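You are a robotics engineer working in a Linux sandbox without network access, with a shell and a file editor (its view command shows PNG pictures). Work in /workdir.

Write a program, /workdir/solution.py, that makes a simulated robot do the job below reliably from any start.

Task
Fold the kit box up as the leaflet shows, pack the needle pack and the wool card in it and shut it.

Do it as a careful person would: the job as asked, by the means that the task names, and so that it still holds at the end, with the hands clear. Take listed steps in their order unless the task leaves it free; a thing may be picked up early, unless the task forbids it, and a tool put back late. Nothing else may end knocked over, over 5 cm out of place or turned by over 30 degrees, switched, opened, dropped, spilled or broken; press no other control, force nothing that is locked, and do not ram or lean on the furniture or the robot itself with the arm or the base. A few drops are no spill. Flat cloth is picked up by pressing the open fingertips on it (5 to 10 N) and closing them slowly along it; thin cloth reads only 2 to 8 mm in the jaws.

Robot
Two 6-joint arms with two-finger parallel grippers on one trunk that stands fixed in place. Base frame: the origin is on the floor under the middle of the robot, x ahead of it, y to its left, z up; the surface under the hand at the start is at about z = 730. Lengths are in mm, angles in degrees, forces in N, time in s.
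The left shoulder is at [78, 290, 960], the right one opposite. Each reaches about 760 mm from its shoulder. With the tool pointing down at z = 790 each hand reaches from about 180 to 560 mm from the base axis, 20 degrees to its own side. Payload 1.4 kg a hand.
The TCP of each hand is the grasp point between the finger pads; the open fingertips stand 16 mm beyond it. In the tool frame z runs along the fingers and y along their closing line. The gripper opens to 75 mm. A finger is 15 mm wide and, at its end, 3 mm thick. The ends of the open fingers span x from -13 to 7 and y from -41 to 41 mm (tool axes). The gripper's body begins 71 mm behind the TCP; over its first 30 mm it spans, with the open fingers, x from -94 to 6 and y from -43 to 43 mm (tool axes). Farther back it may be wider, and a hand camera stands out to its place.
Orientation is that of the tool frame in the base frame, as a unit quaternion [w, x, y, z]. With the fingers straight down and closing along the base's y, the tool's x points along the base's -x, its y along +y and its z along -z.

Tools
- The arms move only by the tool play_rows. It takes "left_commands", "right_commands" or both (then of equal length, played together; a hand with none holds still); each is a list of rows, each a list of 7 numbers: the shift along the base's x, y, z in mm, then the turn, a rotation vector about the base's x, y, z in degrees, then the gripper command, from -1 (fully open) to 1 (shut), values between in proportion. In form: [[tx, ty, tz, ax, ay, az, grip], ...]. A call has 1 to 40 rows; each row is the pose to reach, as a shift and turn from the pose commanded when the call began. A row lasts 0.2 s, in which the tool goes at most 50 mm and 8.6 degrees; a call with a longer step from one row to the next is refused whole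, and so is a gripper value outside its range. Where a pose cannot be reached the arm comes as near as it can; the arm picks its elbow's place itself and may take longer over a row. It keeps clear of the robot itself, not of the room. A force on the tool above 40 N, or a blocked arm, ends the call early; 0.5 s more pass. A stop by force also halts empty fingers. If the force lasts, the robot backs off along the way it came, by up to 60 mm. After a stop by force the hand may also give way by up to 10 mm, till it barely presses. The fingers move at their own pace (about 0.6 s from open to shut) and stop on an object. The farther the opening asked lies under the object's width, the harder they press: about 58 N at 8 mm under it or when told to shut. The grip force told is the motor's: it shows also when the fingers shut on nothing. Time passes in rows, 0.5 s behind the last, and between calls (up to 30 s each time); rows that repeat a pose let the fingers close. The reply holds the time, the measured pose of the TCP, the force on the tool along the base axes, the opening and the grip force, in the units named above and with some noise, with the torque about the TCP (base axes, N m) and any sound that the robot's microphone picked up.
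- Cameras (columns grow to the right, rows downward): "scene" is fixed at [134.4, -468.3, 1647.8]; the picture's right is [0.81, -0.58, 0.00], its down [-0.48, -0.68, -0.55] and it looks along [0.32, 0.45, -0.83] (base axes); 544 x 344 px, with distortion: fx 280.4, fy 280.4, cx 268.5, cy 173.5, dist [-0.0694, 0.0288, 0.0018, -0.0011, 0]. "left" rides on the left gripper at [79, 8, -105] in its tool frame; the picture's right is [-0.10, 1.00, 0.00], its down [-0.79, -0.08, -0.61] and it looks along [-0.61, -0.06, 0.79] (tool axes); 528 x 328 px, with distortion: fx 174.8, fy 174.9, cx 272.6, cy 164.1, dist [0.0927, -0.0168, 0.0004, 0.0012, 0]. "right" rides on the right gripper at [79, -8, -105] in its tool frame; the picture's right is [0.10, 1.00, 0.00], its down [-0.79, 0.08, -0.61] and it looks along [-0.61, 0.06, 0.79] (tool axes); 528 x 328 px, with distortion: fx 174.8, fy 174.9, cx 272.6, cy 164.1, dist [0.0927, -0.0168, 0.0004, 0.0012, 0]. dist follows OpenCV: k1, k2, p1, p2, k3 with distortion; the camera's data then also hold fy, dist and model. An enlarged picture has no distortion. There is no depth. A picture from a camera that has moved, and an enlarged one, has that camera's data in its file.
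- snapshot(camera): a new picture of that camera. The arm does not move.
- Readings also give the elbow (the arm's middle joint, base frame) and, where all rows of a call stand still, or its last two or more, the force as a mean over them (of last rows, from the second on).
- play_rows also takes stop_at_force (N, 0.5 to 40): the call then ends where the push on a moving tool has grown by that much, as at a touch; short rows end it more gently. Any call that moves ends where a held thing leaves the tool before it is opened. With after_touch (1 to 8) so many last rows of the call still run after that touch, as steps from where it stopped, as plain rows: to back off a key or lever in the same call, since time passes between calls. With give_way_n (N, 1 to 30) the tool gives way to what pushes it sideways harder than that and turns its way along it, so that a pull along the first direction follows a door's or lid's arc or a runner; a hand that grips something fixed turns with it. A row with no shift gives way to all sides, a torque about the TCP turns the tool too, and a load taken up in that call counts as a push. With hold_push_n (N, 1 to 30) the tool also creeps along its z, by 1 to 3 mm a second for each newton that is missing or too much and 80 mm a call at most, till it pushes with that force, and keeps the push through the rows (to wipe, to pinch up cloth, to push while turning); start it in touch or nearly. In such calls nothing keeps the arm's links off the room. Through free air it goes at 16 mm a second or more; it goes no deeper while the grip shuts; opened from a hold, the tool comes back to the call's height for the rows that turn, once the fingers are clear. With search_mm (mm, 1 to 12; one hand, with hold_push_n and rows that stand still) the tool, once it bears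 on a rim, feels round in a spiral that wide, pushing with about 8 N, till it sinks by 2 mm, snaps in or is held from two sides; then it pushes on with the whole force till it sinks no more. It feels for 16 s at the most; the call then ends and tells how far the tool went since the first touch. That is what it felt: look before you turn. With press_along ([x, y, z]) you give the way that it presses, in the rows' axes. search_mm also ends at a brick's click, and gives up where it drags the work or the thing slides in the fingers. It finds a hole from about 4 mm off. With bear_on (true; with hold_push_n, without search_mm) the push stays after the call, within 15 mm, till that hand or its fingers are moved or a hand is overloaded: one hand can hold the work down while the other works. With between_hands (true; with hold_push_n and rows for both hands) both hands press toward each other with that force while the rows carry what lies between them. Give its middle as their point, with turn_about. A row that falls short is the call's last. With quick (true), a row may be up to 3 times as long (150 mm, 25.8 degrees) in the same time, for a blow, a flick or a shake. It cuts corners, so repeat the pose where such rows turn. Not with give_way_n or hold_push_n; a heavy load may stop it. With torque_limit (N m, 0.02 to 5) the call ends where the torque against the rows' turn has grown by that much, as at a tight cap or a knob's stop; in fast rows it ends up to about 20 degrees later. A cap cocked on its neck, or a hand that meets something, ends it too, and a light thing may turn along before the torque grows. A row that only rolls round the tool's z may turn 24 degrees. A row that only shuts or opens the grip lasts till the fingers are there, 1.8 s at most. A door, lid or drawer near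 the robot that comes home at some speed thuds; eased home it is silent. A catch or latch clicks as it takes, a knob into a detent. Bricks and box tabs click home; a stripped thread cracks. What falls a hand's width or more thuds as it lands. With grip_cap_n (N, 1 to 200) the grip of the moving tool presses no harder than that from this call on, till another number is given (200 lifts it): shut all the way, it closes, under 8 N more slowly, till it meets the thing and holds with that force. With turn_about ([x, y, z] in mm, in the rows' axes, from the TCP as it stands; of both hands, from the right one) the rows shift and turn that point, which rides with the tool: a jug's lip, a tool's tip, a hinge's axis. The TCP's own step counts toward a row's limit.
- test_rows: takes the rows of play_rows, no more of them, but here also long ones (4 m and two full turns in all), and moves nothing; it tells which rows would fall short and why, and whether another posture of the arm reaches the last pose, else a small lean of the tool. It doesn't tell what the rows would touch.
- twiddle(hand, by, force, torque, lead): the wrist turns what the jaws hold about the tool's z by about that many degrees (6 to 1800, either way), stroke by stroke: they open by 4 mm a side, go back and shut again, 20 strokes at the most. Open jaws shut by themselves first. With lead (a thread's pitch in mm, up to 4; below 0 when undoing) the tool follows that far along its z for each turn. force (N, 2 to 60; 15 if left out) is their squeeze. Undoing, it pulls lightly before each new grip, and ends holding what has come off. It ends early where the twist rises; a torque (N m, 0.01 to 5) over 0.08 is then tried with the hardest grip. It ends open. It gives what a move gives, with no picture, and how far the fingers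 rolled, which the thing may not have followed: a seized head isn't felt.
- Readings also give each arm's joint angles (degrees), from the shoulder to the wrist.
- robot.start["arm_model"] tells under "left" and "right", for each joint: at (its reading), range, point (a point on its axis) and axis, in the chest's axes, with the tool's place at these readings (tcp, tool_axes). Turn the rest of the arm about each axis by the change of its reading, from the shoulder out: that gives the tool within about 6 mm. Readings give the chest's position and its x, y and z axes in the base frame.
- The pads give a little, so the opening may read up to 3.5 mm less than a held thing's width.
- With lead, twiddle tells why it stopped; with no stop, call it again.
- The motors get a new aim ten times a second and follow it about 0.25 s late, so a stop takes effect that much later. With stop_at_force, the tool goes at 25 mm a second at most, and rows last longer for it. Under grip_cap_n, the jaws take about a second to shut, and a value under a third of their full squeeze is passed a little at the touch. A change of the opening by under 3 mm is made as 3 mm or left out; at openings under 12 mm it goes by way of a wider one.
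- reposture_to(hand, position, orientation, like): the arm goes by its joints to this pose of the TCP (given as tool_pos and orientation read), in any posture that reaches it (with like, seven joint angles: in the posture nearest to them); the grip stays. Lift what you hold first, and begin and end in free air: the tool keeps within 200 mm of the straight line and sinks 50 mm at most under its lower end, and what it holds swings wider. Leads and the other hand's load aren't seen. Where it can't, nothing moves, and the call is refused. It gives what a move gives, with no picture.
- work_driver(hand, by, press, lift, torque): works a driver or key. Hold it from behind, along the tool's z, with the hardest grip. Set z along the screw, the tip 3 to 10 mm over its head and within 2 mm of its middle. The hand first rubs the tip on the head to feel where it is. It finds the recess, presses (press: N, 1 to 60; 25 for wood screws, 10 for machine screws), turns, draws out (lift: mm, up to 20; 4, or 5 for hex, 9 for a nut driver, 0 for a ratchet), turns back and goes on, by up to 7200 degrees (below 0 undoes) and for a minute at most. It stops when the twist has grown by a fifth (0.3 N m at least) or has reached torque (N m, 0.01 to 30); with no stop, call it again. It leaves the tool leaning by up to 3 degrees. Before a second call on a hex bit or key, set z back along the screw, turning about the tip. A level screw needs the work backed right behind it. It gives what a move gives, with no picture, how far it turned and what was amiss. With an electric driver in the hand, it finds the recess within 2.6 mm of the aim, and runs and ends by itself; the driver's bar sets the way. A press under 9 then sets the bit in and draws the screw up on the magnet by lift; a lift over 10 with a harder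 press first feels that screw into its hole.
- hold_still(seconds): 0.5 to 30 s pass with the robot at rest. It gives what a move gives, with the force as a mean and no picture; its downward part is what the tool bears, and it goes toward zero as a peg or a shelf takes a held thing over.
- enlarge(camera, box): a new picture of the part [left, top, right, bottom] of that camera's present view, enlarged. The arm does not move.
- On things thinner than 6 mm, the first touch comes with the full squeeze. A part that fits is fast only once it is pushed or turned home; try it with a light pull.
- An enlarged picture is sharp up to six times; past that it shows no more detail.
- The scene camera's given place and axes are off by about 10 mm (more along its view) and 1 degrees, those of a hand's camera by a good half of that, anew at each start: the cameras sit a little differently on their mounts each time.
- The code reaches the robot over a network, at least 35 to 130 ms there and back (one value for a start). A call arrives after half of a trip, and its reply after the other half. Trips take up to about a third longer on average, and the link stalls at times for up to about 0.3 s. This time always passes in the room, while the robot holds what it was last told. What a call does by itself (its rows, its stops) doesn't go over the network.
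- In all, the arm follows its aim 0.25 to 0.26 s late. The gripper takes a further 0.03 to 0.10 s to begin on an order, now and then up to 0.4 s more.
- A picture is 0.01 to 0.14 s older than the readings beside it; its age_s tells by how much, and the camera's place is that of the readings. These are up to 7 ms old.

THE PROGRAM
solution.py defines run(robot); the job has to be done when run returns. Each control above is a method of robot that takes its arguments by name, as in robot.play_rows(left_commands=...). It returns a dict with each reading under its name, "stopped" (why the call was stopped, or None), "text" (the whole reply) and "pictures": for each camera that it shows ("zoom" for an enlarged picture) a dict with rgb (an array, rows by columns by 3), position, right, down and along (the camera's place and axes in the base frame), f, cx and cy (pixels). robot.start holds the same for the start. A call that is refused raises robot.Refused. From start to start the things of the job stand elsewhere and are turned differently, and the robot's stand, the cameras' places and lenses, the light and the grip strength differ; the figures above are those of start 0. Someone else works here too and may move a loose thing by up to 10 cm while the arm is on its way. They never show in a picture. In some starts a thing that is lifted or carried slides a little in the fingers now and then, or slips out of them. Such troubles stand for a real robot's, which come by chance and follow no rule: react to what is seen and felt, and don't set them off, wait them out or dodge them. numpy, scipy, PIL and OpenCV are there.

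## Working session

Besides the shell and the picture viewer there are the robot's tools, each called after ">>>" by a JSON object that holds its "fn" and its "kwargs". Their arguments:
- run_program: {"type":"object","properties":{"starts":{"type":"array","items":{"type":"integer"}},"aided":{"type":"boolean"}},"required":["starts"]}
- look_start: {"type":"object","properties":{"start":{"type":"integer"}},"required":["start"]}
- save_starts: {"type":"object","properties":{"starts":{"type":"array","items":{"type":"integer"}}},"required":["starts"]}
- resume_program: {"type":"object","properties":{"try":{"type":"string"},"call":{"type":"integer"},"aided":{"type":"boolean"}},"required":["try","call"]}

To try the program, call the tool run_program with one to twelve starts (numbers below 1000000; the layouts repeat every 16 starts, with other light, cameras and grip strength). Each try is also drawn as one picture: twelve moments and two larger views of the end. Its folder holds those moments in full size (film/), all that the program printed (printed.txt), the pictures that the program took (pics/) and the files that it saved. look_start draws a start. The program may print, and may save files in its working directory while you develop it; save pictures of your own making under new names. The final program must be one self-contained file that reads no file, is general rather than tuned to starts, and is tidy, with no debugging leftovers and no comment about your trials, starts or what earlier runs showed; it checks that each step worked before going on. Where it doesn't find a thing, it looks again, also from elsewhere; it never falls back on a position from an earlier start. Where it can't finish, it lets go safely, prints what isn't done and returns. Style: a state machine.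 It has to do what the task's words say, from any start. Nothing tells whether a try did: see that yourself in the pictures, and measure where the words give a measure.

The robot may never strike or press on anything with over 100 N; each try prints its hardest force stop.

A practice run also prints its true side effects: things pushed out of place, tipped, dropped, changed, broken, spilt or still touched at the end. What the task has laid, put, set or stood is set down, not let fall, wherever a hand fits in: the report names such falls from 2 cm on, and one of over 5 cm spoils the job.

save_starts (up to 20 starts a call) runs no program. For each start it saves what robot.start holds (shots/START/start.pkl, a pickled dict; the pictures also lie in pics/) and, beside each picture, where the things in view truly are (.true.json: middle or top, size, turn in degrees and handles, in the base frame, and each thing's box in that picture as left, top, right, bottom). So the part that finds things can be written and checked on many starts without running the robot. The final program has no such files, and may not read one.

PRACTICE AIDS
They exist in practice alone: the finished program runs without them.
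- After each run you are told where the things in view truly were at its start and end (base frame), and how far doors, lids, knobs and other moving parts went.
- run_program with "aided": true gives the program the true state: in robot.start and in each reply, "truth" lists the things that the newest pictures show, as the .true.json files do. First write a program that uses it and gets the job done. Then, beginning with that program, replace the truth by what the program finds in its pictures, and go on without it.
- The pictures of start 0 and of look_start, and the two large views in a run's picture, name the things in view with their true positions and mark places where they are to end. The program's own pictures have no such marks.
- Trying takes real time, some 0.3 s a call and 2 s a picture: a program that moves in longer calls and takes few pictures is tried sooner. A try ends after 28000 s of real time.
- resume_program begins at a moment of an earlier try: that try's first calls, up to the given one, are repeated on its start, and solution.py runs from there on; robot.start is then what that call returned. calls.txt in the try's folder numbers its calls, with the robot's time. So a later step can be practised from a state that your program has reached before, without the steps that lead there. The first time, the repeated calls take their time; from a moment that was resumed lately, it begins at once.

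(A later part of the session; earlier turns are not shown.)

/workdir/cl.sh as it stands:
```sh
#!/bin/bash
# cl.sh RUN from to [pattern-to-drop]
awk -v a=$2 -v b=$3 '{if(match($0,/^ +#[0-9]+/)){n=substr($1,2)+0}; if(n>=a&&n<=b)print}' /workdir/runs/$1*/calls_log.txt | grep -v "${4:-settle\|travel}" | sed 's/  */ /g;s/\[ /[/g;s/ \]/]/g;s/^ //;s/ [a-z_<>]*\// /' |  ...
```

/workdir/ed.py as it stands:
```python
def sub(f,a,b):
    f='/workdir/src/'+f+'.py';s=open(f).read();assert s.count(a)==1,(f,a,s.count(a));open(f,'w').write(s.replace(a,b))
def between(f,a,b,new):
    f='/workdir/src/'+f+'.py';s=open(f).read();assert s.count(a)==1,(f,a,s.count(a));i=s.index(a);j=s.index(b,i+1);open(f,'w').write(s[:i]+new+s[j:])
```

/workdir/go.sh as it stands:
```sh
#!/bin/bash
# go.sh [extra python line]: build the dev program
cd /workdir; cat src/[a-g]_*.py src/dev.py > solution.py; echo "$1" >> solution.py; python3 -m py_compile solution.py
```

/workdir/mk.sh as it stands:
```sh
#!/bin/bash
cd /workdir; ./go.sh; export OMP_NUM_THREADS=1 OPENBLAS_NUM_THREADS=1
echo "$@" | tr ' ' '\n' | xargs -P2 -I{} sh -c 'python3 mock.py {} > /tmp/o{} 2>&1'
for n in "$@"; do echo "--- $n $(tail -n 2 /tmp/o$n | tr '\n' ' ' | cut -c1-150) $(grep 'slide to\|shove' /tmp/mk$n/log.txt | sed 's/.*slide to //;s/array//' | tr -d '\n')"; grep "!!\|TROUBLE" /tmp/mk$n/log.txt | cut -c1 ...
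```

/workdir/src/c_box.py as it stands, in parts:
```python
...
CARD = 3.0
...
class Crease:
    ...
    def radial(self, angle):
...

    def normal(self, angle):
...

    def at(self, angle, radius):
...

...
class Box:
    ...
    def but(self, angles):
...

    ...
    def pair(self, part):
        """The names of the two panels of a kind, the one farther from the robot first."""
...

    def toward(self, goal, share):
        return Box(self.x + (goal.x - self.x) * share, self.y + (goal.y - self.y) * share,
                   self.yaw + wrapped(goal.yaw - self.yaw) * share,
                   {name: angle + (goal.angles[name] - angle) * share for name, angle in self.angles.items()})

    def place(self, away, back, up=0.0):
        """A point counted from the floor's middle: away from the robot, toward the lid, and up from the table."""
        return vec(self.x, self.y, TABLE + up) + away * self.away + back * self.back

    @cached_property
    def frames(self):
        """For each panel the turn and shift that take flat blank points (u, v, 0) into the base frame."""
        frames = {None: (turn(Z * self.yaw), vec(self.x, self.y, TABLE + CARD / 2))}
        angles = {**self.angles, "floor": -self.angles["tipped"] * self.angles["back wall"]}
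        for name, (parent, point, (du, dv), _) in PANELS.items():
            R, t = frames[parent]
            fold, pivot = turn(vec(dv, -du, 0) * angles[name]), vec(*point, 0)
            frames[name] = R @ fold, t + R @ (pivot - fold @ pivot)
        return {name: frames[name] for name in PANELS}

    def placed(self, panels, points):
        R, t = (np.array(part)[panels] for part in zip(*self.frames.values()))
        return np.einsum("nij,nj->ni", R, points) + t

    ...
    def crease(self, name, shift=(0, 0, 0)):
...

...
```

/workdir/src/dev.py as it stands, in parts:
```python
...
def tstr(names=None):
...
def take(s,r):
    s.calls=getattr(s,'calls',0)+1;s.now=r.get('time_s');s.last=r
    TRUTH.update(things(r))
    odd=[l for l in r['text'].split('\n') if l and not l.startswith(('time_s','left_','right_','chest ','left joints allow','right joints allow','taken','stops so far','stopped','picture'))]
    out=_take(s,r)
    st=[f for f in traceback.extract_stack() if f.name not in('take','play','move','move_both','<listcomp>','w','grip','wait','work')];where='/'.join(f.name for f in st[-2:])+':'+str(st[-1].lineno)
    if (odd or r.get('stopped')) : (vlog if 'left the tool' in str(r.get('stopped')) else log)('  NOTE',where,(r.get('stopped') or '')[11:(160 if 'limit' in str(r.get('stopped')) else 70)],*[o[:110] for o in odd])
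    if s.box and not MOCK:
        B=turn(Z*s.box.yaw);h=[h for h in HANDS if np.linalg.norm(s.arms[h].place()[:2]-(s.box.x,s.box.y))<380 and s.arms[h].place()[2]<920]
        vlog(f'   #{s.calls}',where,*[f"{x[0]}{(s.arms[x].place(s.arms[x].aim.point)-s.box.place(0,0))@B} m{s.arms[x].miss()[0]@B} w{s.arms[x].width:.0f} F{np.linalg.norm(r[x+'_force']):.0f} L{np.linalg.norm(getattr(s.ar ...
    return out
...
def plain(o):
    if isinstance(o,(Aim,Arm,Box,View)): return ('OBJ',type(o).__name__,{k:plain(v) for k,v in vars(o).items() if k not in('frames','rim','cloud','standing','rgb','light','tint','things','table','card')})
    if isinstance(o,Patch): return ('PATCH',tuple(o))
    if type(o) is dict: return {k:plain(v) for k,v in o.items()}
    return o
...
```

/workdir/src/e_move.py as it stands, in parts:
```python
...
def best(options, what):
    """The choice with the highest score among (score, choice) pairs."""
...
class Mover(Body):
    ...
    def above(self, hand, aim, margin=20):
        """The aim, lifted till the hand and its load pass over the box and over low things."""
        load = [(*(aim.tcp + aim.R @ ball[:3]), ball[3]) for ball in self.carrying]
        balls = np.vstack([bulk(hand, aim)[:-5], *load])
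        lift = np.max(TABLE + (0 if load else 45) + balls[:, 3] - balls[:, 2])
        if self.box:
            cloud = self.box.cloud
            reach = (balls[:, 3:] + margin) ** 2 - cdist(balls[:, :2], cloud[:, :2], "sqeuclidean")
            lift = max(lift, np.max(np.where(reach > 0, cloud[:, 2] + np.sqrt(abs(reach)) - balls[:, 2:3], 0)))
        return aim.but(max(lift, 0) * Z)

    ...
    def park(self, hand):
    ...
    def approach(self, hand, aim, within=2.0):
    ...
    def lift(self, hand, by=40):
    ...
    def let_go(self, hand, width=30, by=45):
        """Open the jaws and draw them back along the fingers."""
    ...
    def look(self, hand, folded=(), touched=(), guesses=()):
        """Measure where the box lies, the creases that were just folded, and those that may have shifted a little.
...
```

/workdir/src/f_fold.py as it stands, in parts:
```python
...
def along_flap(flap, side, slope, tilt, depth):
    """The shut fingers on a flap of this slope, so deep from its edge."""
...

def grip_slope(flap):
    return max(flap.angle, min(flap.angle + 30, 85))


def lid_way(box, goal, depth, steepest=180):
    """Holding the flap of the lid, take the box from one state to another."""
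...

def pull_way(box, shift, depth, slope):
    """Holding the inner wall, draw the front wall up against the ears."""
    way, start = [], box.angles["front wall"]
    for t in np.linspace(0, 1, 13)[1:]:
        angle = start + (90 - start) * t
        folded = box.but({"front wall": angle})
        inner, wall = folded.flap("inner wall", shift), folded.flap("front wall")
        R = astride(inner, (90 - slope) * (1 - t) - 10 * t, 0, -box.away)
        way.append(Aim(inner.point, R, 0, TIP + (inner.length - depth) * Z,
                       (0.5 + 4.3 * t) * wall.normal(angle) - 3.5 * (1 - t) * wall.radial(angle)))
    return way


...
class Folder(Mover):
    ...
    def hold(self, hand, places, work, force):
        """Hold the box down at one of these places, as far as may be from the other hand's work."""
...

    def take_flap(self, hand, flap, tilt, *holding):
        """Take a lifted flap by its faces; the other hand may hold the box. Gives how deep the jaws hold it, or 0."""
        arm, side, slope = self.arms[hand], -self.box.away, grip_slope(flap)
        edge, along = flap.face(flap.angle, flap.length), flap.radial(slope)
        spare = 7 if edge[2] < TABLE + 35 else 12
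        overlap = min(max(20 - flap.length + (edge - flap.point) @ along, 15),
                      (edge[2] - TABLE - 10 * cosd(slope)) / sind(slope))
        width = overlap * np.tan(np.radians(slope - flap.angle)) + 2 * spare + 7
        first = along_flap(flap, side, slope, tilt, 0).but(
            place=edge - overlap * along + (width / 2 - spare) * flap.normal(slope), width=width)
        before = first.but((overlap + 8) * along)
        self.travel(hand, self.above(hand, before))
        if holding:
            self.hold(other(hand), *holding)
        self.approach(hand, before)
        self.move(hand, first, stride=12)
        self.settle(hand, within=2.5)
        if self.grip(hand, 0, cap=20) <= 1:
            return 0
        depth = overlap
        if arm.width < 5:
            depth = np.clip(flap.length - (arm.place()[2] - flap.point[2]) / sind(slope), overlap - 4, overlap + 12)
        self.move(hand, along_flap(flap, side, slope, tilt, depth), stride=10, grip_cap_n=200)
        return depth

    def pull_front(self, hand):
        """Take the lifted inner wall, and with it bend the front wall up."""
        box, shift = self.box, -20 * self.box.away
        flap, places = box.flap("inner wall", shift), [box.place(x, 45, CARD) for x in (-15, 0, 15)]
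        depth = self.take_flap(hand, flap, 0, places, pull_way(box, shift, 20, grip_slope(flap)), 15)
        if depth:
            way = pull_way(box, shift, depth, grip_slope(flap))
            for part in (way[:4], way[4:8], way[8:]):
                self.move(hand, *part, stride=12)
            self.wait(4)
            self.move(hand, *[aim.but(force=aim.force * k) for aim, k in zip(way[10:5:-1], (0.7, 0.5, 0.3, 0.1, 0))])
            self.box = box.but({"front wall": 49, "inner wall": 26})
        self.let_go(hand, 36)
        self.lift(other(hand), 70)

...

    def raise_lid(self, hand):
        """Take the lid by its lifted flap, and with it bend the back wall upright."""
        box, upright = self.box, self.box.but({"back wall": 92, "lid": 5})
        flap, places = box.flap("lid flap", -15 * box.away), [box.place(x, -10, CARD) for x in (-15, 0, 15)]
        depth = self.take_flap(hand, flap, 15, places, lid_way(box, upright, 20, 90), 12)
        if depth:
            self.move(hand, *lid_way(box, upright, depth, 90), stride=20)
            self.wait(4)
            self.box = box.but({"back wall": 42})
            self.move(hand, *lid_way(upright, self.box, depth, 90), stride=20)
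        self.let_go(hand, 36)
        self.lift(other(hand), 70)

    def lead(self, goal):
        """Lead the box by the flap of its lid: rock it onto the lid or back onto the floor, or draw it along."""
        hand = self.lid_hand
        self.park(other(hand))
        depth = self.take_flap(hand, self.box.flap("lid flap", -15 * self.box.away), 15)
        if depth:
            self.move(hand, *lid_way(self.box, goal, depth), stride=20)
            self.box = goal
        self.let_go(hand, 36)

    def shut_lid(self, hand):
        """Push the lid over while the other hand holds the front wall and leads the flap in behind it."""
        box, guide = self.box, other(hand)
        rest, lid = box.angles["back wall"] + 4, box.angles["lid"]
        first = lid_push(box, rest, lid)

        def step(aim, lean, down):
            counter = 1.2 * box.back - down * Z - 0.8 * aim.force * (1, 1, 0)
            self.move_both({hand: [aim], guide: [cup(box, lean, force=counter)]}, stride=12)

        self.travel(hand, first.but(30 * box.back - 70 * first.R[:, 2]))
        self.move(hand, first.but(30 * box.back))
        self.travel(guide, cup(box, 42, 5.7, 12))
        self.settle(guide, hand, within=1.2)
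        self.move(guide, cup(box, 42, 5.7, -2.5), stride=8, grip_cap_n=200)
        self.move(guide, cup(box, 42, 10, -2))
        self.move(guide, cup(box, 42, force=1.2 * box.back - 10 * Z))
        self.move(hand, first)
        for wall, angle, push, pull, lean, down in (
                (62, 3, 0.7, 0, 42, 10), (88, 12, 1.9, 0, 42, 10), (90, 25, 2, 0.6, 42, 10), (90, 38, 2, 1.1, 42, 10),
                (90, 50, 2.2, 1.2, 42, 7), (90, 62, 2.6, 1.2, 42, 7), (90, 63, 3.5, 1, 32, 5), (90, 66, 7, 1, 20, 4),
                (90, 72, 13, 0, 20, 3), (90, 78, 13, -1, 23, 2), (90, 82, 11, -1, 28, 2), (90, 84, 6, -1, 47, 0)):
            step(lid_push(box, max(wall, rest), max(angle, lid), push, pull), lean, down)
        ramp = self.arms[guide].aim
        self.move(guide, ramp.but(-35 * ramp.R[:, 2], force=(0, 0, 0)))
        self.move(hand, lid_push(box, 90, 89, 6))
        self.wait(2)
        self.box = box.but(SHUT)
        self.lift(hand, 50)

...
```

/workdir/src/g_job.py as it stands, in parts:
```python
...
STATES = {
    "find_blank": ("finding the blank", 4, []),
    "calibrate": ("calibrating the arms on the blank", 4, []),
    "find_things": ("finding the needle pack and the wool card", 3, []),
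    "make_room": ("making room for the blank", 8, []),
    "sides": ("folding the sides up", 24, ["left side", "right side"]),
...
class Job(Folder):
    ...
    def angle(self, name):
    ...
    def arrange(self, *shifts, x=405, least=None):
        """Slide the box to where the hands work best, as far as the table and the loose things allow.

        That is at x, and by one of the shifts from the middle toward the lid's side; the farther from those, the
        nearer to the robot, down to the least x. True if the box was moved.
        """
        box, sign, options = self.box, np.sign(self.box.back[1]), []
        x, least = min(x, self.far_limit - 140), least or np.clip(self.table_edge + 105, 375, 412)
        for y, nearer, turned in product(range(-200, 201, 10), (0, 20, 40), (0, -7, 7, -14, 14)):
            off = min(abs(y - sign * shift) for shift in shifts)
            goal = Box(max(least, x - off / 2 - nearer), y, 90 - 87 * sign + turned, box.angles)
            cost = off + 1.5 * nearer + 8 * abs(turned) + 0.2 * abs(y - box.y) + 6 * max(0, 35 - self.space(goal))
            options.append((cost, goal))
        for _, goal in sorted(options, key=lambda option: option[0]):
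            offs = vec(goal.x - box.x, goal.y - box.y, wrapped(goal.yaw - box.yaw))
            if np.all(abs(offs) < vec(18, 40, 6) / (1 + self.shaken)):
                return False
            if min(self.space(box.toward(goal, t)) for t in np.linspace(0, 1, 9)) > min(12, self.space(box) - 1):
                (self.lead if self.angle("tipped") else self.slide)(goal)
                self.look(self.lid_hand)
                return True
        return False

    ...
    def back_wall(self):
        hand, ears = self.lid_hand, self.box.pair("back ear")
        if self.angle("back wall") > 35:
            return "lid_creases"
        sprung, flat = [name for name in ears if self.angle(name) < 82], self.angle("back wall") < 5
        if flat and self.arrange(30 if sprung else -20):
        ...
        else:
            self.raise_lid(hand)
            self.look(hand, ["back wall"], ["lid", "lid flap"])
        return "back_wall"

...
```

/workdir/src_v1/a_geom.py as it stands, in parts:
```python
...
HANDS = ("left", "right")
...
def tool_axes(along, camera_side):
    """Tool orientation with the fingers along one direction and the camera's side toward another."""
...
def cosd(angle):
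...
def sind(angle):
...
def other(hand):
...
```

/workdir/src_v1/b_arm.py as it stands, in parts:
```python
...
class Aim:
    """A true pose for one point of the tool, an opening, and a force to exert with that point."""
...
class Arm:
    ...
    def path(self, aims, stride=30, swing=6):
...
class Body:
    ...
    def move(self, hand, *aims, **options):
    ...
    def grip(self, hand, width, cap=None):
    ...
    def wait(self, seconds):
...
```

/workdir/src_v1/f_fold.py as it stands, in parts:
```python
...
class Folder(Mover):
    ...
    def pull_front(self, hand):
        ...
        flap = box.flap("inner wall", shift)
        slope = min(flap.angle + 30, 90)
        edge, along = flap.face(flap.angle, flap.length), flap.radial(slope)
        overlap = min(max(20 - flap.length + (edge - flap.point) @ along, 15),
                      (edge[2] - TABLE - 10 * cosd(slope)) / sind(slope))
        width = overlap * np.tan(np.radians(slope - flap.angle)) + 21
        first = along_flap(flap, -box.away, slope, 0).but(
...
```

>>> {"fn": "resume_program", "kwargs": {"try": "085_start24", "call": 672, "aided": true}}

```text
start 24: the program ran to its end; ended at 2794 s after 543 calls; force stops 0; side effects: none; picture: runs/089_start24/film.png
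truly, at the start (base frame, mm): kit box middle [512.0, 70.0, 731.0], turned -173.0 degrees; needle pack middle [659.0, -326.0, 740.0], turned 150.0 degrees; kit box inside top [512.0, 68.0, 733.0], turned -173.0 degrees; wool card middle [578.0, 352.0, 739.0], turned -74.0 degrees; kit box right lid wing middle [434.0, -143.0, 731.0], turned to 0.0 degrees (shut 90.0, open 0.0); kit box lid flap middle [545.0, -220.0, 731.0], turned to 0.0 degrees (shut 90.0, open 0.0); kit box inner wall middle [493.0, 228.0, 731.0], turned to -0.0 degrees (shut 90.0, open 0.0); kit box right front ear middle [388.0, 159.0, 731.0], turned to -0.0 degrees (shut 90.0, open 0.0)
truly, at the end (base frame, mm): kit box middle [445.0, 448.0, 731.0], turned 142.0 degrees; needle pack middle [659.0, -326.0, 740.0], turned 150.0 degrees; kit box inside top [444.0, 447.0, 733.0], turned 142.0 degrees; wool card middle [578.0, 352.0, 739.0], turned -74.0 degrees; kit box right lid wing middle [252.0, 366.0, 798.0], turned to 0.5 degrees (shut 90.0, open 0.0); kit box right back ear middle [354.0, 427.0, 758.0], turned to 89.4 degrees (shut 90.0, open 0.0); kit box right side middle [377.0, 502.0, 757.0], turned to 88.9 degrees (shut 90.0, open 0.0); kit box lid middle [334.0, 306.0, 796.0], turned to -0.9 degrees (shut 90.0, open 0.0); kit box lid flap middle [289.0, 249.0, 851.0], turned to 24.1 degrees (shut 90.0, open 0.0); kit box back wall middle [385.0, 371.0, 745.0], turned to 32.3 degrees (shut 90.0, open 0.0); kit box wall top middle [491.0, 506.0, 783.0], turned to 83.5 degrees (shut 90.0, open 0.0); kit box left back ear middle [447.0, 355.0, 758.0], turned to 91.1 degrees (shut 90.0, open 0.0); kit box inner wall middle [488.0, 503.0, 758.0], turned to 95.6 degrees (shut 90.0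, open 0.0); kit box front wall middle [493.0, 509.0, 757.0], turned to 89.5 degrees (shut 90.0, open 0.0); kit box left lid wing middle [412.0, 241.0, 798.0], turned to 0.8 degrees (shut 90.0, open 0.0); kit box left side middle [514.0, 395.0, 757.0], turned to 88.9 degrees (shut 90.0, open 0.0)
truly, parts that move: kit box right lid wing turns from 90 (shut) to 0 (open) degrees: 0 at the start, 0 to 0.5 on the way, 0.5 at the end; kit box lid flap turns from 90 (shut) to 0 (open) degrees: 0 at the start, -1.1 to 55.5 on the way, 24.1 at the end; kit box inner wall turns from 90 (shut) to 0 (open) degrees: -0 at the start, -0 to 95.6 on the way, 95.6 at the end; kit box right front ear turns from 90 (shut) to 0 (open) degrees: -0 at the start, -0 to 89.6 on the way, 89.6 at the end; kit box right side turns from 90 (shut) to 0 (open) degrees: 88.8 at the start, 88.8 to 88.9 on the way, 88.9 at the end; kit box right back ear turns from 90 (shut) to 0 (open) degrees: 90.1 at the start, 89.4 to 90.1 on the way, 89.4 at the end; kit box wall top turns from 90 (shut) to 0 (open) degrees: 83.5 at the start, 83.5 to 83.5 on the way, 83.5 at the end; kit box front wall turns from 90 (shut) to 0 (open) degrees: 89.5 at the start, 89.5 to 89.5 on the way, 89.5 at the end
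k at the box.
While folding the wings and the flap of the lid: the box does not show as it should.
While folding the wings and the flap of the lid: the box does not show as it should.
While folding the wings and the flap of the lid: the box does not show as it should.
While folding the wings and the flap of the lid: the box does not show as it should.
While folding the wings and the flap of the lid: the box does not show as it should.
While folding the wings and the flap of the lid: the box does not show as it should.
While folding the wings and the flap of the lid: the box does not show as it should.
While folding the wings and the flap of the lid: the box does not show as it should.
While standing clear: a move fell short.
While folding the wings and the flap of the lid: the box does not show as it should.
While folding the wings and the flap of the lid: the right hand cannot reach a pose that it needs.
While folding the wings and the flap of the lid: a move fell short.
While standing clear: a move fell short.
While folding the wings and the flap of the lid: the right hand cannot reach a pose that it needs.
While folding the wings and the flap of the lid: the box does not show as it should.
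While folding the wings and the flap of the lid: the box does not show as it should.
While folding the wings and the flap of the lid: the box does not show as it should.
While folding the wings and the flap of the lid: the box does not show as it should.
While folding the wings and the flap of the lid: the box does not show as it should.
While folding the wings and the flap of the lid: the box does not show as it should.
While folding the wings and the flap of the lid: the box does not show as it should.
While folding the wings and the flap of the lid: the box does not show as it should.
While standing clear: a move fell short.
While folding the wings and the flap of the lid: a move fell short.
While standing clear: a move fell short.
While folding the wings and the flap of the lid: a move fell short.
While standing clear: a move fell short.
While folding the wings and the flap of the lid: a move fell short.
While folding the wings and the flap of the lid: the box does not show as it should.
While folding the wings and the flap of the lid: a move fell short.
While standing clear: a move fell short.
While folding the wings and the flap of the lid: the box does not show as it should.
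Not done: folding the wings and the flap of the lid, packing the box, shutting the lid
```

```bash
cd /workdir && cut -c1-190 runs/089_start24/log.txt | head -70; cat runs/089_start24/printed.txt | sort | uniq -c
```

```text
resumed /workdir/runs/085_start24/st_1424.9.pkl
== lid_creases #672 t=1424.9 real=0 [404, 51] 176.0 t0 fw=90 iw=96 lbe=92 lfe=90 ls=89 rbe=90 rfe=90 rs=89 wt=84
== back_wall #672 t=1424.9 real=0 [404, 51] 176.0 t0 fw=90 iw=96 lbe=92 lfe=90 ls=89 rbe=90 rfe=90 rs=89 wt=84
  stroke lf r cam-1 tilt0 roll33 d10 peak40 N23 room31
  see r (415,49,175) err[11.2 -2.7 -0.6] lf=15/15 q0.99/232/2
  stroke lf r cam-1 tilt0 roll33 d11 peak57 N23 room30
  see r (415,51,175) err[ 9.8 -2.6 -0.7] lf=26/26 q0.97/242/2
  raise_lid #714-730
  see r (415,54,176) err[10.4  0.3 -0.3] bw=38/38 l=0/0 lf=26/15 q0.88/230/2
  lead #736-746
  TROUBLE Trouble('no way was found to look at the box') ['lid_creases:1942', 'w:2059', 'look:1106', 'best:971']
  NOTE look/travel:1033  right hand out of reach, approached as far as the arm can: row 14 (row 14: the arm would meet the robot's body
  NOTE look/travel:1036  right hand out of reach, approached as far as the arm can: row 1 (row 1: the arm would meet the robot's body; 
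  NOTE look/travel:1033  right hand out of reach, approached as far as the arm can: row 14 (row 14: the arm would meet the robot's body
  NOTE look/travel:1036  right hand out of reach, approached as far as the arm can: row 1 (row 1: the arm would meet the robot's body; 
  NOTE look/travel:1033  right hand out of reach, approached as far as the arm can: row 14 (row 14: the arm would meet the robot's body
  NOTE look/travel:1036  right hand out of reach, approached as far as the arm can: row 1 (row 1: the arm would meet the robot's body; 
  NOTE look/travel:1033  right hand out of reach, approached as far as the arm can: row 14 (row 14: the arm would meet the robot's body
  NOTE look/travel:1036  right hand out of reach, approached as far as the arm can: row 1 (row 1: the arm would meet the robot's body; 
  NOTE look/travel:1033  right hand out of reach, approached as far as the arm can: row 14 (row 14: the arm would meet the robot's body
  NOTE look/travel:1036  right hand out of reach, approached as far as the arm can: row 1 (row 1: the arm would meet the robot's body; 
  NOTE look/travel:1033  right hand out of reach, approached as far as the arm can: row 14 (row 14: the arm would meet the robot's body
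  NOTE look/travel:1036  right hand out of reach, approached as far as the arm can: row 1 (row 1: the arm would meet the robot's body; 
  NOTE look/travel:1033  right hand out of reach, approached as far as the arm can: row 10 (row 10: the arm would meet the robot's body
  NOTE look/travel:1036  right hand out of reach, approached as far as the arm can: row 1 (row 1: the arm would meet the robot's body; 
  NOTE park/travel:1033  right hand out of reach, approached as far as the arm can: row 1 (row 1: the arm would meet the robot's body; 
  NOTE park/travel:1033  right hand out of reach, approached as far as the arm can: row 1 (row 1: the arm would meet the robot's body; 
  NOTE travel/lift:1051  right hand out of reach, approached as far as the arm can: row 2 (row 2: the arm would meet the robot's body; 
  NOTE look/travel:1033  right hand out of reach, approached as far as the arm can: row 11 (row 11: the arm would meet the robot's body
  NOTE look/travel:1036  right hand out of reach, approached as far as the arm can: row 1 (row 1: the arm would meet the robot's body; 
  NOTE look/travel:1033  right hand out of reach, approached as far as the arm can: row 1 (row 1: the arm would meet the robot's body; 
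  NOTE look/travel:1033  right hand out of reach, approached as far as the arm can: row 10 (row 10: the arm would meet the robot's body
  NOTE look/travel:1036  right hand out of reach, approached as far as the arm can: row 1 (row 1: the arm would meet the robot's body; 
  NOTE look/travel:1033  right hand out of reach, approached as far as the arm can: row 1 (row 1: the arm would meet the robot's body; 
  NOTE look/travel:1036  right hand out of reach, approached as far as the arm can: row 10 (row 10: the arm would meet the robot's body
  see r (276,242,139) err[-168.9 -206.2   -2.7] llw=0/1 rlw=0/0 lf=26/24 q0.71/56/3 TIP 0
  TROUBLE Trouble('the right hand cannot reach a pose that it needs') ['lid_creases:1944', 'arrange_for:1844', 'arrange:1836', 'w:2059', 'lead:1554', 'take_flap:1422', 'travel:1033', 'move:3
  NOTE look/travel:1033  right hand out of reach, approached as far as the arm can: row 5 (row 5: the arm would meet the robot's body; 
  NOTE look/travel:1036  right hand out of reach, approached as far as the arm can: row 1 (row 1: the arm would meet the robot's body; 
  NOTE park/travel:1033  right hand out of reach, approached as far as the arm can: row 4 (row 4: the arm would meet the robot's body; 
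  NOTE park/travel:1033  right hand out of reach, approached as far as the arm can: row 1 (row 1: the arm would meet the robot's body; 
  NOTE travel/lift:1051  right hand out of reach, approached as far as the arm can: row 2 (row 2: the arm would meet the robot's body; 
  see r (285,248,141) err[-160.2 -199.6   -1.1] llw=0/1 rlw=0/0 lf=26/24 q0.83/88/3 TIP 0
  TROUBLE Trouble('the right hand cannot reach a pose that it needs') ['lid_creases:1944', 'arrange_for:1844', 'arrange:1836', 'w:2059', 'lead:1554', 'take_flap:1422', 'travel:1033', 'move:3
  NOTE look/travel:1033  right hand out of reach, approached as far as the arm can: row 12 (row 12: the arm would meet the robot's body
  NOTE look/travel:1036  right hand out of reach, approached as far as the arm can: row 1 (row 1: the arm would meet the robot's body; 
  NOTE park/travel:1033  right hand out of reach, approached as far as the arm can: row 1 (row 1: the arm would meet the robot's body; 
  NOTE park/travel:1033  right hand out of reach, approached as far as the arm can: row 4 (row 4: the arm would meet the robot's body; 
  NOTE park/travel:1033  right hand out of reach, approached as far as the arm can: row 1 (row 1: the arm would meet the robot's body; 
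  NOTE look/travel:1033  right hand out of reach, approached as far as the arm can: row 14 (row 14: the arm would meet the robot's body
  NOTE look/travel:1036  right hand out of reach, approached as far as the arm can: row 1 (row 1: the arm would meet the robot's body; 
  NOTE park/travel:1033  right hand out of reach, approached as far as the arm can: row 1 (row 1: the arm would meet the robot's body; 
  NOTE park/travel:1033  right hand out of reach, approached as far as the arm can: row 12 (row 12: joint 4 at its end (1 is at the sho
  NOTE travel/lift:1051  right hand out of reach, approached as far as the arm can: row 2 (row 2: joint 4 at its end (1 is at the shoul
  NOTE travel/lift:1051  right hand out of reach, approached as far as the arm can: row 2 (row 2: joint 4 at its end (1 is at the shoul
  NOTE travel/lift:1051  right hand out of reach, approached as far as the arm can: row 2 (row 2: joint 4 at its end (1 is at the shoul
  NOTE look/travel:1033  right hand out of reach, approached as far as the arm can: row 1 (row 1: joint 4 at its end (1 is at the shoul
  NOTE travel/lift:1051  right hand out of reach, approached as far as the arm can: row 2 (row 2: joint 4 at its end (1 is at the shoul
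  NOTE travel/lift:1051  right hand out of reach, approached as far as the arm can: row 2 (row 2: joint 4 at its end (1 is at the shoul
  NOTE travel/lift:1051  right hand out of reach, approached as far as the arm can: row 2 (row 2: joint 4 at its end (1 is at the shoul
  NOTE look/travel:1033  right hand out of reach, approached as far as the arm can: row 7 (row 7: the arm would meet the robot's body; 
  NOTE look/travel:1036  right hand out of reach, approached as far as the arm can: row 1 (row 1: the arm would meet the robot's body; 
  NOTE park/travel:1033  right hand out of reach, approached as far as the arm can: row 1 (row 1: the arm would meet the robot's body; 
END lid_creases #1215 t=2794.3 real=695 [445, 448] 142.0 t0 bw=32 fw=90 iw=96 lbe=91 lfe=90 ls=89 lf=24 rbe=89 rfe=90 rs=89 wt=84 ([578.0, 352.0, 739.0], -74.0) ([659.0, -326.0, 740.0], 150.
      1 Not done: folding the wings and the flap of the lid, packing the box, shutting the lid
      5 While folding the wings and the flap of the lid: a move fell short.
      3 While folding the wings and the flap of the lid: no way was found to look at the box.
     25 While folding the wings and the flap of the lid: the box does not show as it should.
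      2 While folding the wings and the flap of the lid: the right hand cannot reach a pose that it needs.
      6 While standing clear: a move fell short.
```

```bash
cd /workdir && ./cl.sh 089 714 775 "settle" | cut -c1-215
```

```text
#715 travel:1033 r[14.9 308.2 56.2] m[0.1 -1.3 0.4] w30 F0 L6 | [405, 54] 176.0 t0 lf=26 wt=84
#716 travel:1033 l[20.2 -6.5 10.9] m[-5.2 -3.5 0.1] w0 F1 L8 r[15.1 308.2 56.1] m[-0.1 -1.3 0.5] w30 F1 L6 | [405, 54] 176.0 t0 lf=26 wt=84
#717 travel:1033 l[20.6 -6.4 10.7] m[-5.6 -3.6 0.3] w0 F1 L7 r[15.1 308.2 56.1] m[-0.1 -1.3 0.5] w30 F2 L6 | [405, 54] 176.0 t0 lf=26 wt=84
#719 press:1253 l[16.8 -14.1 0.5] m[-1.8 4.1 2.5] w0 F10 L78 r[15.2 308.3 56.] m[-0.2 -1.4 0.6] w30 F1 L6 | [405, 54] 176.0 t0 lf=26 wt=84
#720 travel:1033 l[16.7 -14.2 0.4] m[-1.7 4.2 2.6] w0 F10 L78 r[14.6 308.6 30.] m[0.4 -1.7 -0.4] w30 F1 L7 | [405, 54] 176.0 t0 lf=26 wt=84
#721 take_flap:1426 l[16.7 -14.2 0.4] m[-1.7 4.2 2.6] w0 F9 L78 r[14.7 296.2 11.2] m[0.3 -2.1 -0.7] w30 F1 L8 | [405, 54] 176.0 t0 lf=26 wt=84
#722 take_flap:1428 l[16.8 -14.3 0.4] m[-1.8 4.3 2.6] w0 F10 L78 r[15.2 286.8 18.7] m[-0.2 7.2 -8.2] w2 F5 L15 | [405, 54] 176.0 t0 lf=52 wt=84
#723 take_flap:1433 l[16.7 -14.3 0.4] m[-1.7 4.3 2.6] w0 F10 L78 r[14.3 284.8 20.6] m[0.7 -2.7 -1.9] w2 F5 L3 | [405, 55] 176.0 t0 lf=56 wt=84
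#724 raise_lid:1543 l[16.8 -14.2 0.4] m[-1.8 4.2 2.6] w0 F9 L78 | [405, 54] 177.0 t0 bw=68 l=11 lf=14 wt=84
#725 raise_lid:1543 l[16.8 -14.2 0.3] m[-1.8 4.2 2.7] w0 F10 L78 | [405, 54] 177.0 t0 bw=85 l=9 wt=84
#726 raise_lid:1544 l[16.8 -14.3 0.3] m[-1.8 4.3 2.7] w0 F10 L78 | [405, 54] 176.0 t0 bw=85 l=9 wt=84
#727 raise_lid:1546 l[16.8 -14.3 0.3] m[-1.8 4.3 2.7] w0 F10 L78 r[13.9 226.7 153.6] m[1.1 0. -2.4] w2 F2 L2 | [405, 54] 177.0 t0 bw=40 lf=31 wt=84
#728 let_go:1056 l[16.8 -14.2 0.4] m[-1.8 4.2 2.6] w0 F10 L78 r[13.4 227.8 153.1] m[1.6 -1. -1.9] w36 F1 L3 | [405, 54] 177.0 t0 bw=40 lf=15 wt=84
#729 let_go:1057 l[16.8 -14.2 0.4] m[-1.8 4.2 2.6] w0 F11 L78 | [405, 54] 177.0 t0 bw=38 lf=15 wt=84
#730 lift:1051 l[9.6 -8.4 74.6] m[5.4 -1.6 -1.6] w0 F1 L8 | [405, 54] 176.0 t0 bw=38 lf=15 wt=84
raise_lid #714-730
#731 travel:1033 | [405, 54] 176.0 t0 bw=38 lf=15 wt=84
#732 travel:1033 | [405, 54] 176.0 t0 bw=38 lf=15 wt=84
#733 travel:1033 r[36. 49.2 112.9] m[0.8 -0.4 -0.6] w75 F1 L8 | [405, 54] 176.0 t0 bw=38 lf=15 wt=84
#735 travel:1033 r[60.5 118.1 158.7] m[1.1 -1.4 -0.8] w75 F2 L2 | [405, 54] 176.0 t0 bw=38 lf=15 wt=84
see r (415,54,176) err[10.4 0.3 -0.3] bw=38/38 l=0/0 lf=26/15 q0.88/230/2
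STATE back_wall 736 1558.8
STATE lid_creases 736 1558.8
#737 travel:1033 r[14. 245.1 174.7] m[1. -1.8 1.2] w37 F0 L6 | [405, 54] 176.0 t0 lf=15 wt=84
#738 travel:1033 r[13.9 245.2 166.6] m[1.1 -1.9 -0.2] w37 F1 L7 | [405, 54] 176.0 t0 lf=15 wt=84
#741 take_flap:1426 r[15.3 241.4 143.7] m[-0.3 -0.2 -1.9] w37 F1 L8 | [405, 54] 176.0 t0 lf=15 wt=84
#742 take_flap:1428 r[15.8 239.6 142.5] m[-0.8 1.5 -0.7] w2 F2 L6 | [401, 55] 177.0 t0 lf=46 wt=84
#743 take_flap:1433 r[14.2 231.2 145.6] m[0.8 0.3 -3.1] w2 F1 L4 | [403, 60] 177.0 t0 lf=45 wt=84
#744 lead:1556 r[14.7 279.5 28.6] m[0.3 2.5 -7.3] w2 F2 L9 | [402, 53] 177.0 t32 lf=55 wt=84
#745 let_go:1056 r[16.7 280. 26.1] m[-1.7 2.1 -4.8] w36 F1 L6 | [404, 64] 177.0 t24 lf=23 wt=84
#746 let_go:1057 r[25.8 304.2 61.3] m[0.9 0.9 -3.1] w36 F2 L4 | [404, 64] 177.0 t25 lf=23 wt=84
lead #736-746
#747 travel:1033 r[39.6 77.9 118.8] m[0.9 -0.6 -0.9] w75 F2 L3 | [384, 252] 176.0 t0 lf=25 wt=84
#749 travel:1033 r[93. -137.6 76.4] m[1.6 -1.6 -2.2] w75 F1 L9 | [445, 448] 142.0 t0 lf=24 wt=84
#750 travel:1033 r[93.1 -137.6 76.3] m[1.5 -1.6 -2.1] w75 F1 L8 | [445, 448] 142.0 t0 lf=24 wt=84
#752 travel:1033 r[29.4 92.7 74.7] m[0.1 -2.9 -0.4] w75 F2 L8 | [445, 448] 142.0 t0 lf=24 wt=84
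#753 travel:1033 r[35.8 116.3 74.2] m[0.5 -1.6 0.1] w75 F2 L3 | [445, 448] 142.0 t0 lf=24 wt=84
TROUBLE Trouble('no way was found to look at the box') ['lid_creases:1942', 'w:2059', 'look:1106', 'best:971']
#755 travel:1033 | [445, 448] 142.0 t0 lf=24 wt=84
#756 travel:1033 | [445, 448] 142.0 t0 lf=24 wt=84
#757 travel:1033 r[-9.8 353. 125.1] m[0. -1.8 0.4] w75 F1 L7 | [445, 448] 142.0 t0 lf=24 wt=84
#758 travel:1033 r[-12.9 239.9 77.] m[1.2 -2.2 -0.] w75 F2 L8 | [445, 448] 142.0 t0 lf=24 wt=84
#760 travel:1033 r[174.5 103.2 99.7] m[2.4 -0.4 -1.2] w75 F3 L4 | [445, 448] 142.0 t0 lf=24 wt=84
#761 travel:1033 r[193. 83.1 92.3] m[1.3 -0.3 -1.] w75 F1 L3 | [445, 448] 142.0 t0 lf=24 wt=84
#763 travel:1033 r[145.7 133.6 91.9] m[0.8 -1.6 -0.5] w75 F2 L2 | [445, 448] 142.0 t0 lf=24 wt=84
#765 travel:1033 r[-253. 21.2 138.] m[0.3 -2.7 1.5] w75 F3 L9 | [445, 448] 142.0 t0 lf=24 wt=84
#766 travel:1033 r[-253.3 21.3 138.1] m[0.5 -2.9 1.4] w75 F3 L9 | [445, 448] 142.0 t0 lf=24 wt=84
#768 travel:1033 r[36.4 232. 74.4] m[-1.4 -1.6 2.5] w75 F0 L4 | [445, 448] 142.0 t0 lf=24 wt=84
#770 travel:1033 | [445, 448] 142.0 t0 lf=24 wt=84
#771 travel:1033 r[-10.2 353.4 125.6] m[0.4 -2.2 -0.1] w75 F3 L8 | [445, 448] 142.0 t0 lf=24 wt=84
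#772 travel:1033 r[-12.7 240.4 76.8] m[1. -2.7 0.1] w75 F0 L8 | [445, 448] 142.0 t0 lf=24 wt=84
#774 travel:1033 r[175.9 103.9 99.5] m[1. -1.2 -0.9] w75 F3 L3 | [445, 448] 142.0 t0 lf=24 wt=84
#775 travel:1033 r[193.2 83.6 92.2] m[1.2 -0.8 -0.9] w75 F2 L3 | [445, 448] 142.0 t0 lf=24 wt=84
```

View /workdir/runs/089_start24/film.png

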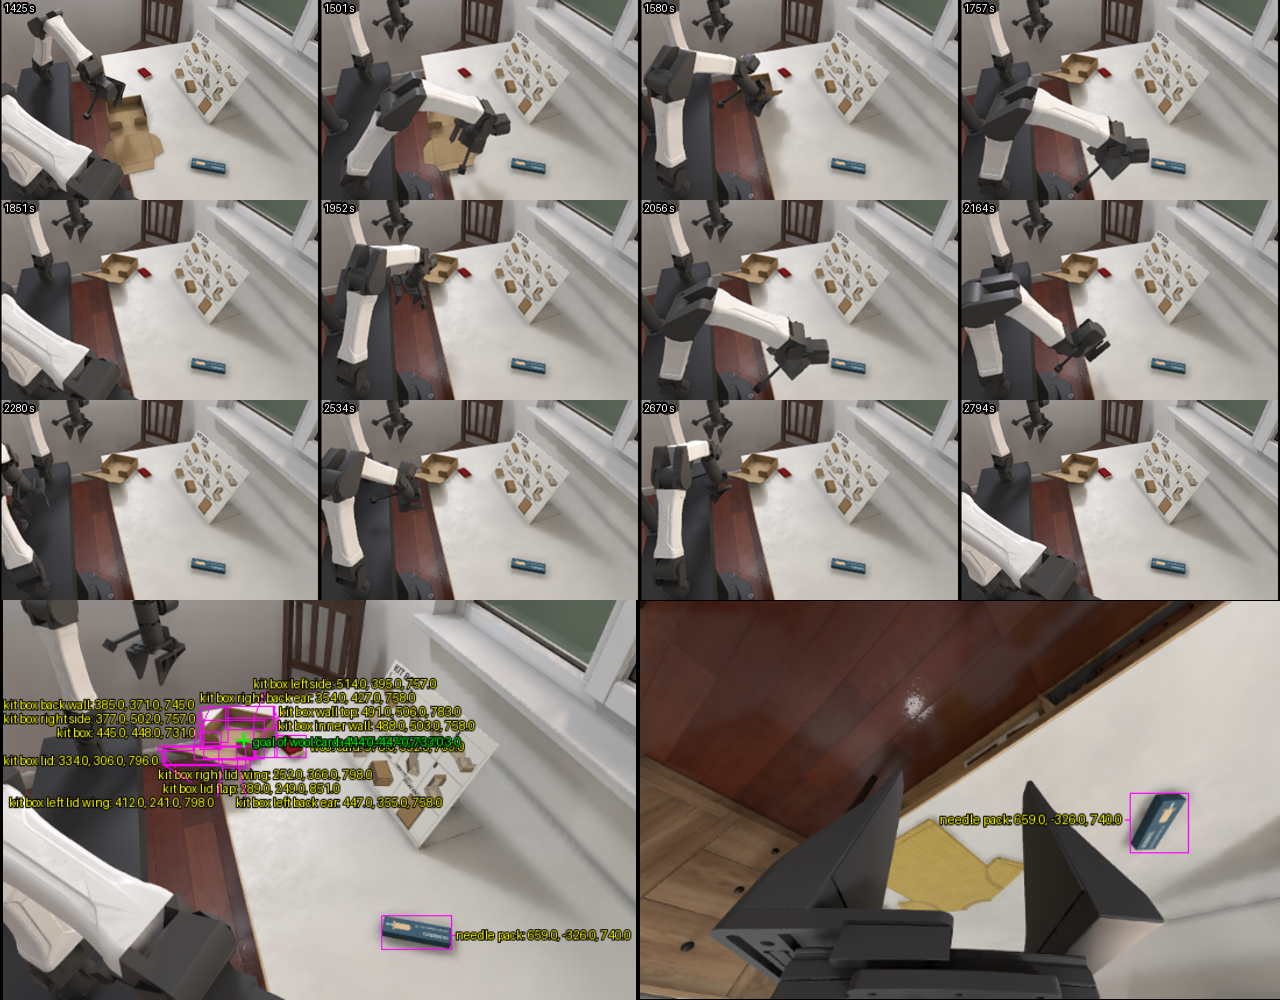

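```bash
cd /workdir && cat > /tmp/e3.py <<'E'
import sys;sys.path.insert(0,'/workdir')
from ed import *
between('f_fold','def grip_slope(flap):','def pull_way(','''def lid_way(box, goal, depth, push):
    """Holding the flap of the lid, take the back wall from one angle to another."""
    way = []
    for stage in (box.toward(goal, share) for share in np.linspace(0, 1, 9)[1:]):
        flap, lid = stage.flap("lid flap", -15 * stage.away), stage.flap("lid")
        aim = along_flap(flap, -stage.away, np.clip(flap.angle, 58, 90), 15, depth)
        way.append(aim.but(force=push * lid.normal(lid.angle)))
    return way


def side_grip(box, facing, lean):
    """The shut fingers on the near side of the tray, leant toward its front."""
    side, back = box.crease(box.pair("side")[1]), box.frames["floor"][0][:, 1]
    along = back * sind(lean) - side.radial(side.angle) * cosd(lean)
    return Aim(side.at(side.angle, 30), tool_axes(along, facing * back), 0)


''')
sub('f_fold','def take_flap(self, hand, flap, tilt, *holding):','def take_flap(self, hand, flap, slope, tilt, *holding):')
sub('f_fold','''        """Take a lifted flap by its faces; the other hand may hold the box. Gives how deep the jaws hold it, or 0."""
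        arm, side, slope = self.arms[hand], -self.box.away, grip_slope(flap)
''','''        """Take a lifted flap by its faces while the other hand holds the box. Gives how deep the jaws hold it, or 0."""
        arm, side = self.arms[hand], -self.box.away
''')
sub('f_fold','''        if holding:
            self.hold(other(hand), *holding)
''','''        self.hold(other(hand), *holding)
''')
sub('f_fold','''        depth = self.take_flap(hand, flap, 0, places, pull_way(box, shift, 20, grip_slope(flap)), 15)
        if depth:
            way = pull_way(box, shift, depth, grip_slope(flap))
''','''        slope = min(flap.angle + 30, 90)
        depth = self.take_flap(hand, flap, slope, 0, places, pull_way(box, shift, 20, slope), 15)
        if depth:
            way = pull_way(box, shift, depth, slope)
''')
between('f_fold','    def raise_lid(self, hand):','    def shut_lid(','''    def raise_lid(self, hand):
        """Take the lid by its lifted flap, and with it bend the back wall upright."""
        box, upright = self.box, self.box.but({"back wall": 91, "lid": 9})
        flap, places = box.flap("lid flap", -15 * box.away), [box.place(x, -10, CARD) for x in (-15, 0, 15)]
        depth = self.take_flap(hand, flap, max(flap.angle, 58), 15, places, lid_way(box, upright, 20, 0), 12)
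        if depth:
            self.move(hand, *lid_way(box, upright, depth, 1.2), stride=20)
            self.wait(4)
            self.box = box.but({"back wall": 42, "lid flap": box.angles["lid flap"] - 12})
            self.move(hand, *lid_way(upright, self.box, depth, 0), stride=20)
        self.let_go(hand, 36)
        self.lift(other(hand), 70)

    def lead(self, goal):
        """Take the locked tray by its near side, and draw it along, or rock it onto its lid or back."""
        eased, options = goal.but({"tipped": 0.9 * goal.angles["tipped"]}), []
        for hand, facing, lean in product(HANDS, (1, -1), (0, 15, 30)):
            way = [side_grip(self.box.toward(eased, share), facing, lean) for share in np.linspace(0, 1, 5)]
            before, after = (aim.but(-40 * aim.R[:, 2], width=30) for aim in (way[0], way[-1]))
            room = self.arms[hand].room([before, *way, after])
            if room > 3:
                options.append((min(room, 25) - 0.1 * lean, (hand, before, way)))
        hand, before, way = best(options, "take the tray by its side")
        self.park(other(hand))
        self.approach(hand, before, within=3)
        self.move(hand, way[0].but(width=30), stride=14)
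        if self.grip(hand, 0, cap=25) > 1:
            self.move(hand, *[aim.but(force=-Z) for aim in way[1:]], stride=12, swing=4)
            self.box = goal
        self.let_go(hand, 30, 40)

''')
sub('c_box','''    @cached_property
    def standing(self):''','''    @cached_property
    def airspace(self):
        """The points that a hand must pass over: a box that lies on its lid may rock back at a touch."""
        return np.vstack([self.cloud, self.but({"tipped": 0}).cloud]) if self.angles["tipped"] else self.cloud

    @cached_property
    def standing(self):''')
sub('e_move','cloud = self.box.cloud\n','cloud = self.box.airspace\n')
sub('g_job','(self.lead if self.angle("tipped") else self.slide)(goal)','(self.lead if self.angle("front wall") > 80 else self.slide)(goal)')
sub('g_job','''            self.raise_lid(hand)
            self.look(hand, ["back wall"], ["lid", "lid flap"])''','''            self.raise_lid(hand)
            self.look(hand, ["back wall", "lid flap"], ["lid"])''')
sub('g_job','self.look(hand, ["back wall"], ["lid", "lid flap"])','self.look(hand, [], ["back wall", "lid"])')
sub('dev',"'cloud','standing',","'cloud','standing','airspace',")
sub('dev',"tstr(STATES[s.state or 'shut'][2]+['wall top'] or None)","tstr(STATES[s.state or 'shut'][2]+['back wall' if s.state=='lid_creases' else 'wall top'])")
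E
python3 /tmp/e3.py && ./mk.sh 7 8 0 5 && ./go.sh "MAXV={'back_wall':7,'lid_creases':22}
_lk=Mover.look
def look(s,*a,**k):
    try: _lk(s,*a,**k)
    except Trouble as e: log('  LOOK FAILED',e);raise Stop
Mover.look=look"
```

```text
--- 7 The box is folded, packed and shut. mock ok 873 calls  (385,-110,3)(420,-60,3)(375,-10,3)(405,-50,3)
--- 8 The box is folded, packed and shut. mock ok 907 calls  (390,120,177)(475,80,177)(412,-50,177)(412,50,177)
--- 0 The box is folded, packed and shut. mock ok 913 calls  (390,120,3)(460,100,3)(405,50,3)(405,-20,3)
--- 5 The box is folded, packed and shut. mock ok 903 calls    shove needle pack ('right', ([   0., -140.,    0.]))(390,120,177)(385,-10,177)(405,50,177)
```

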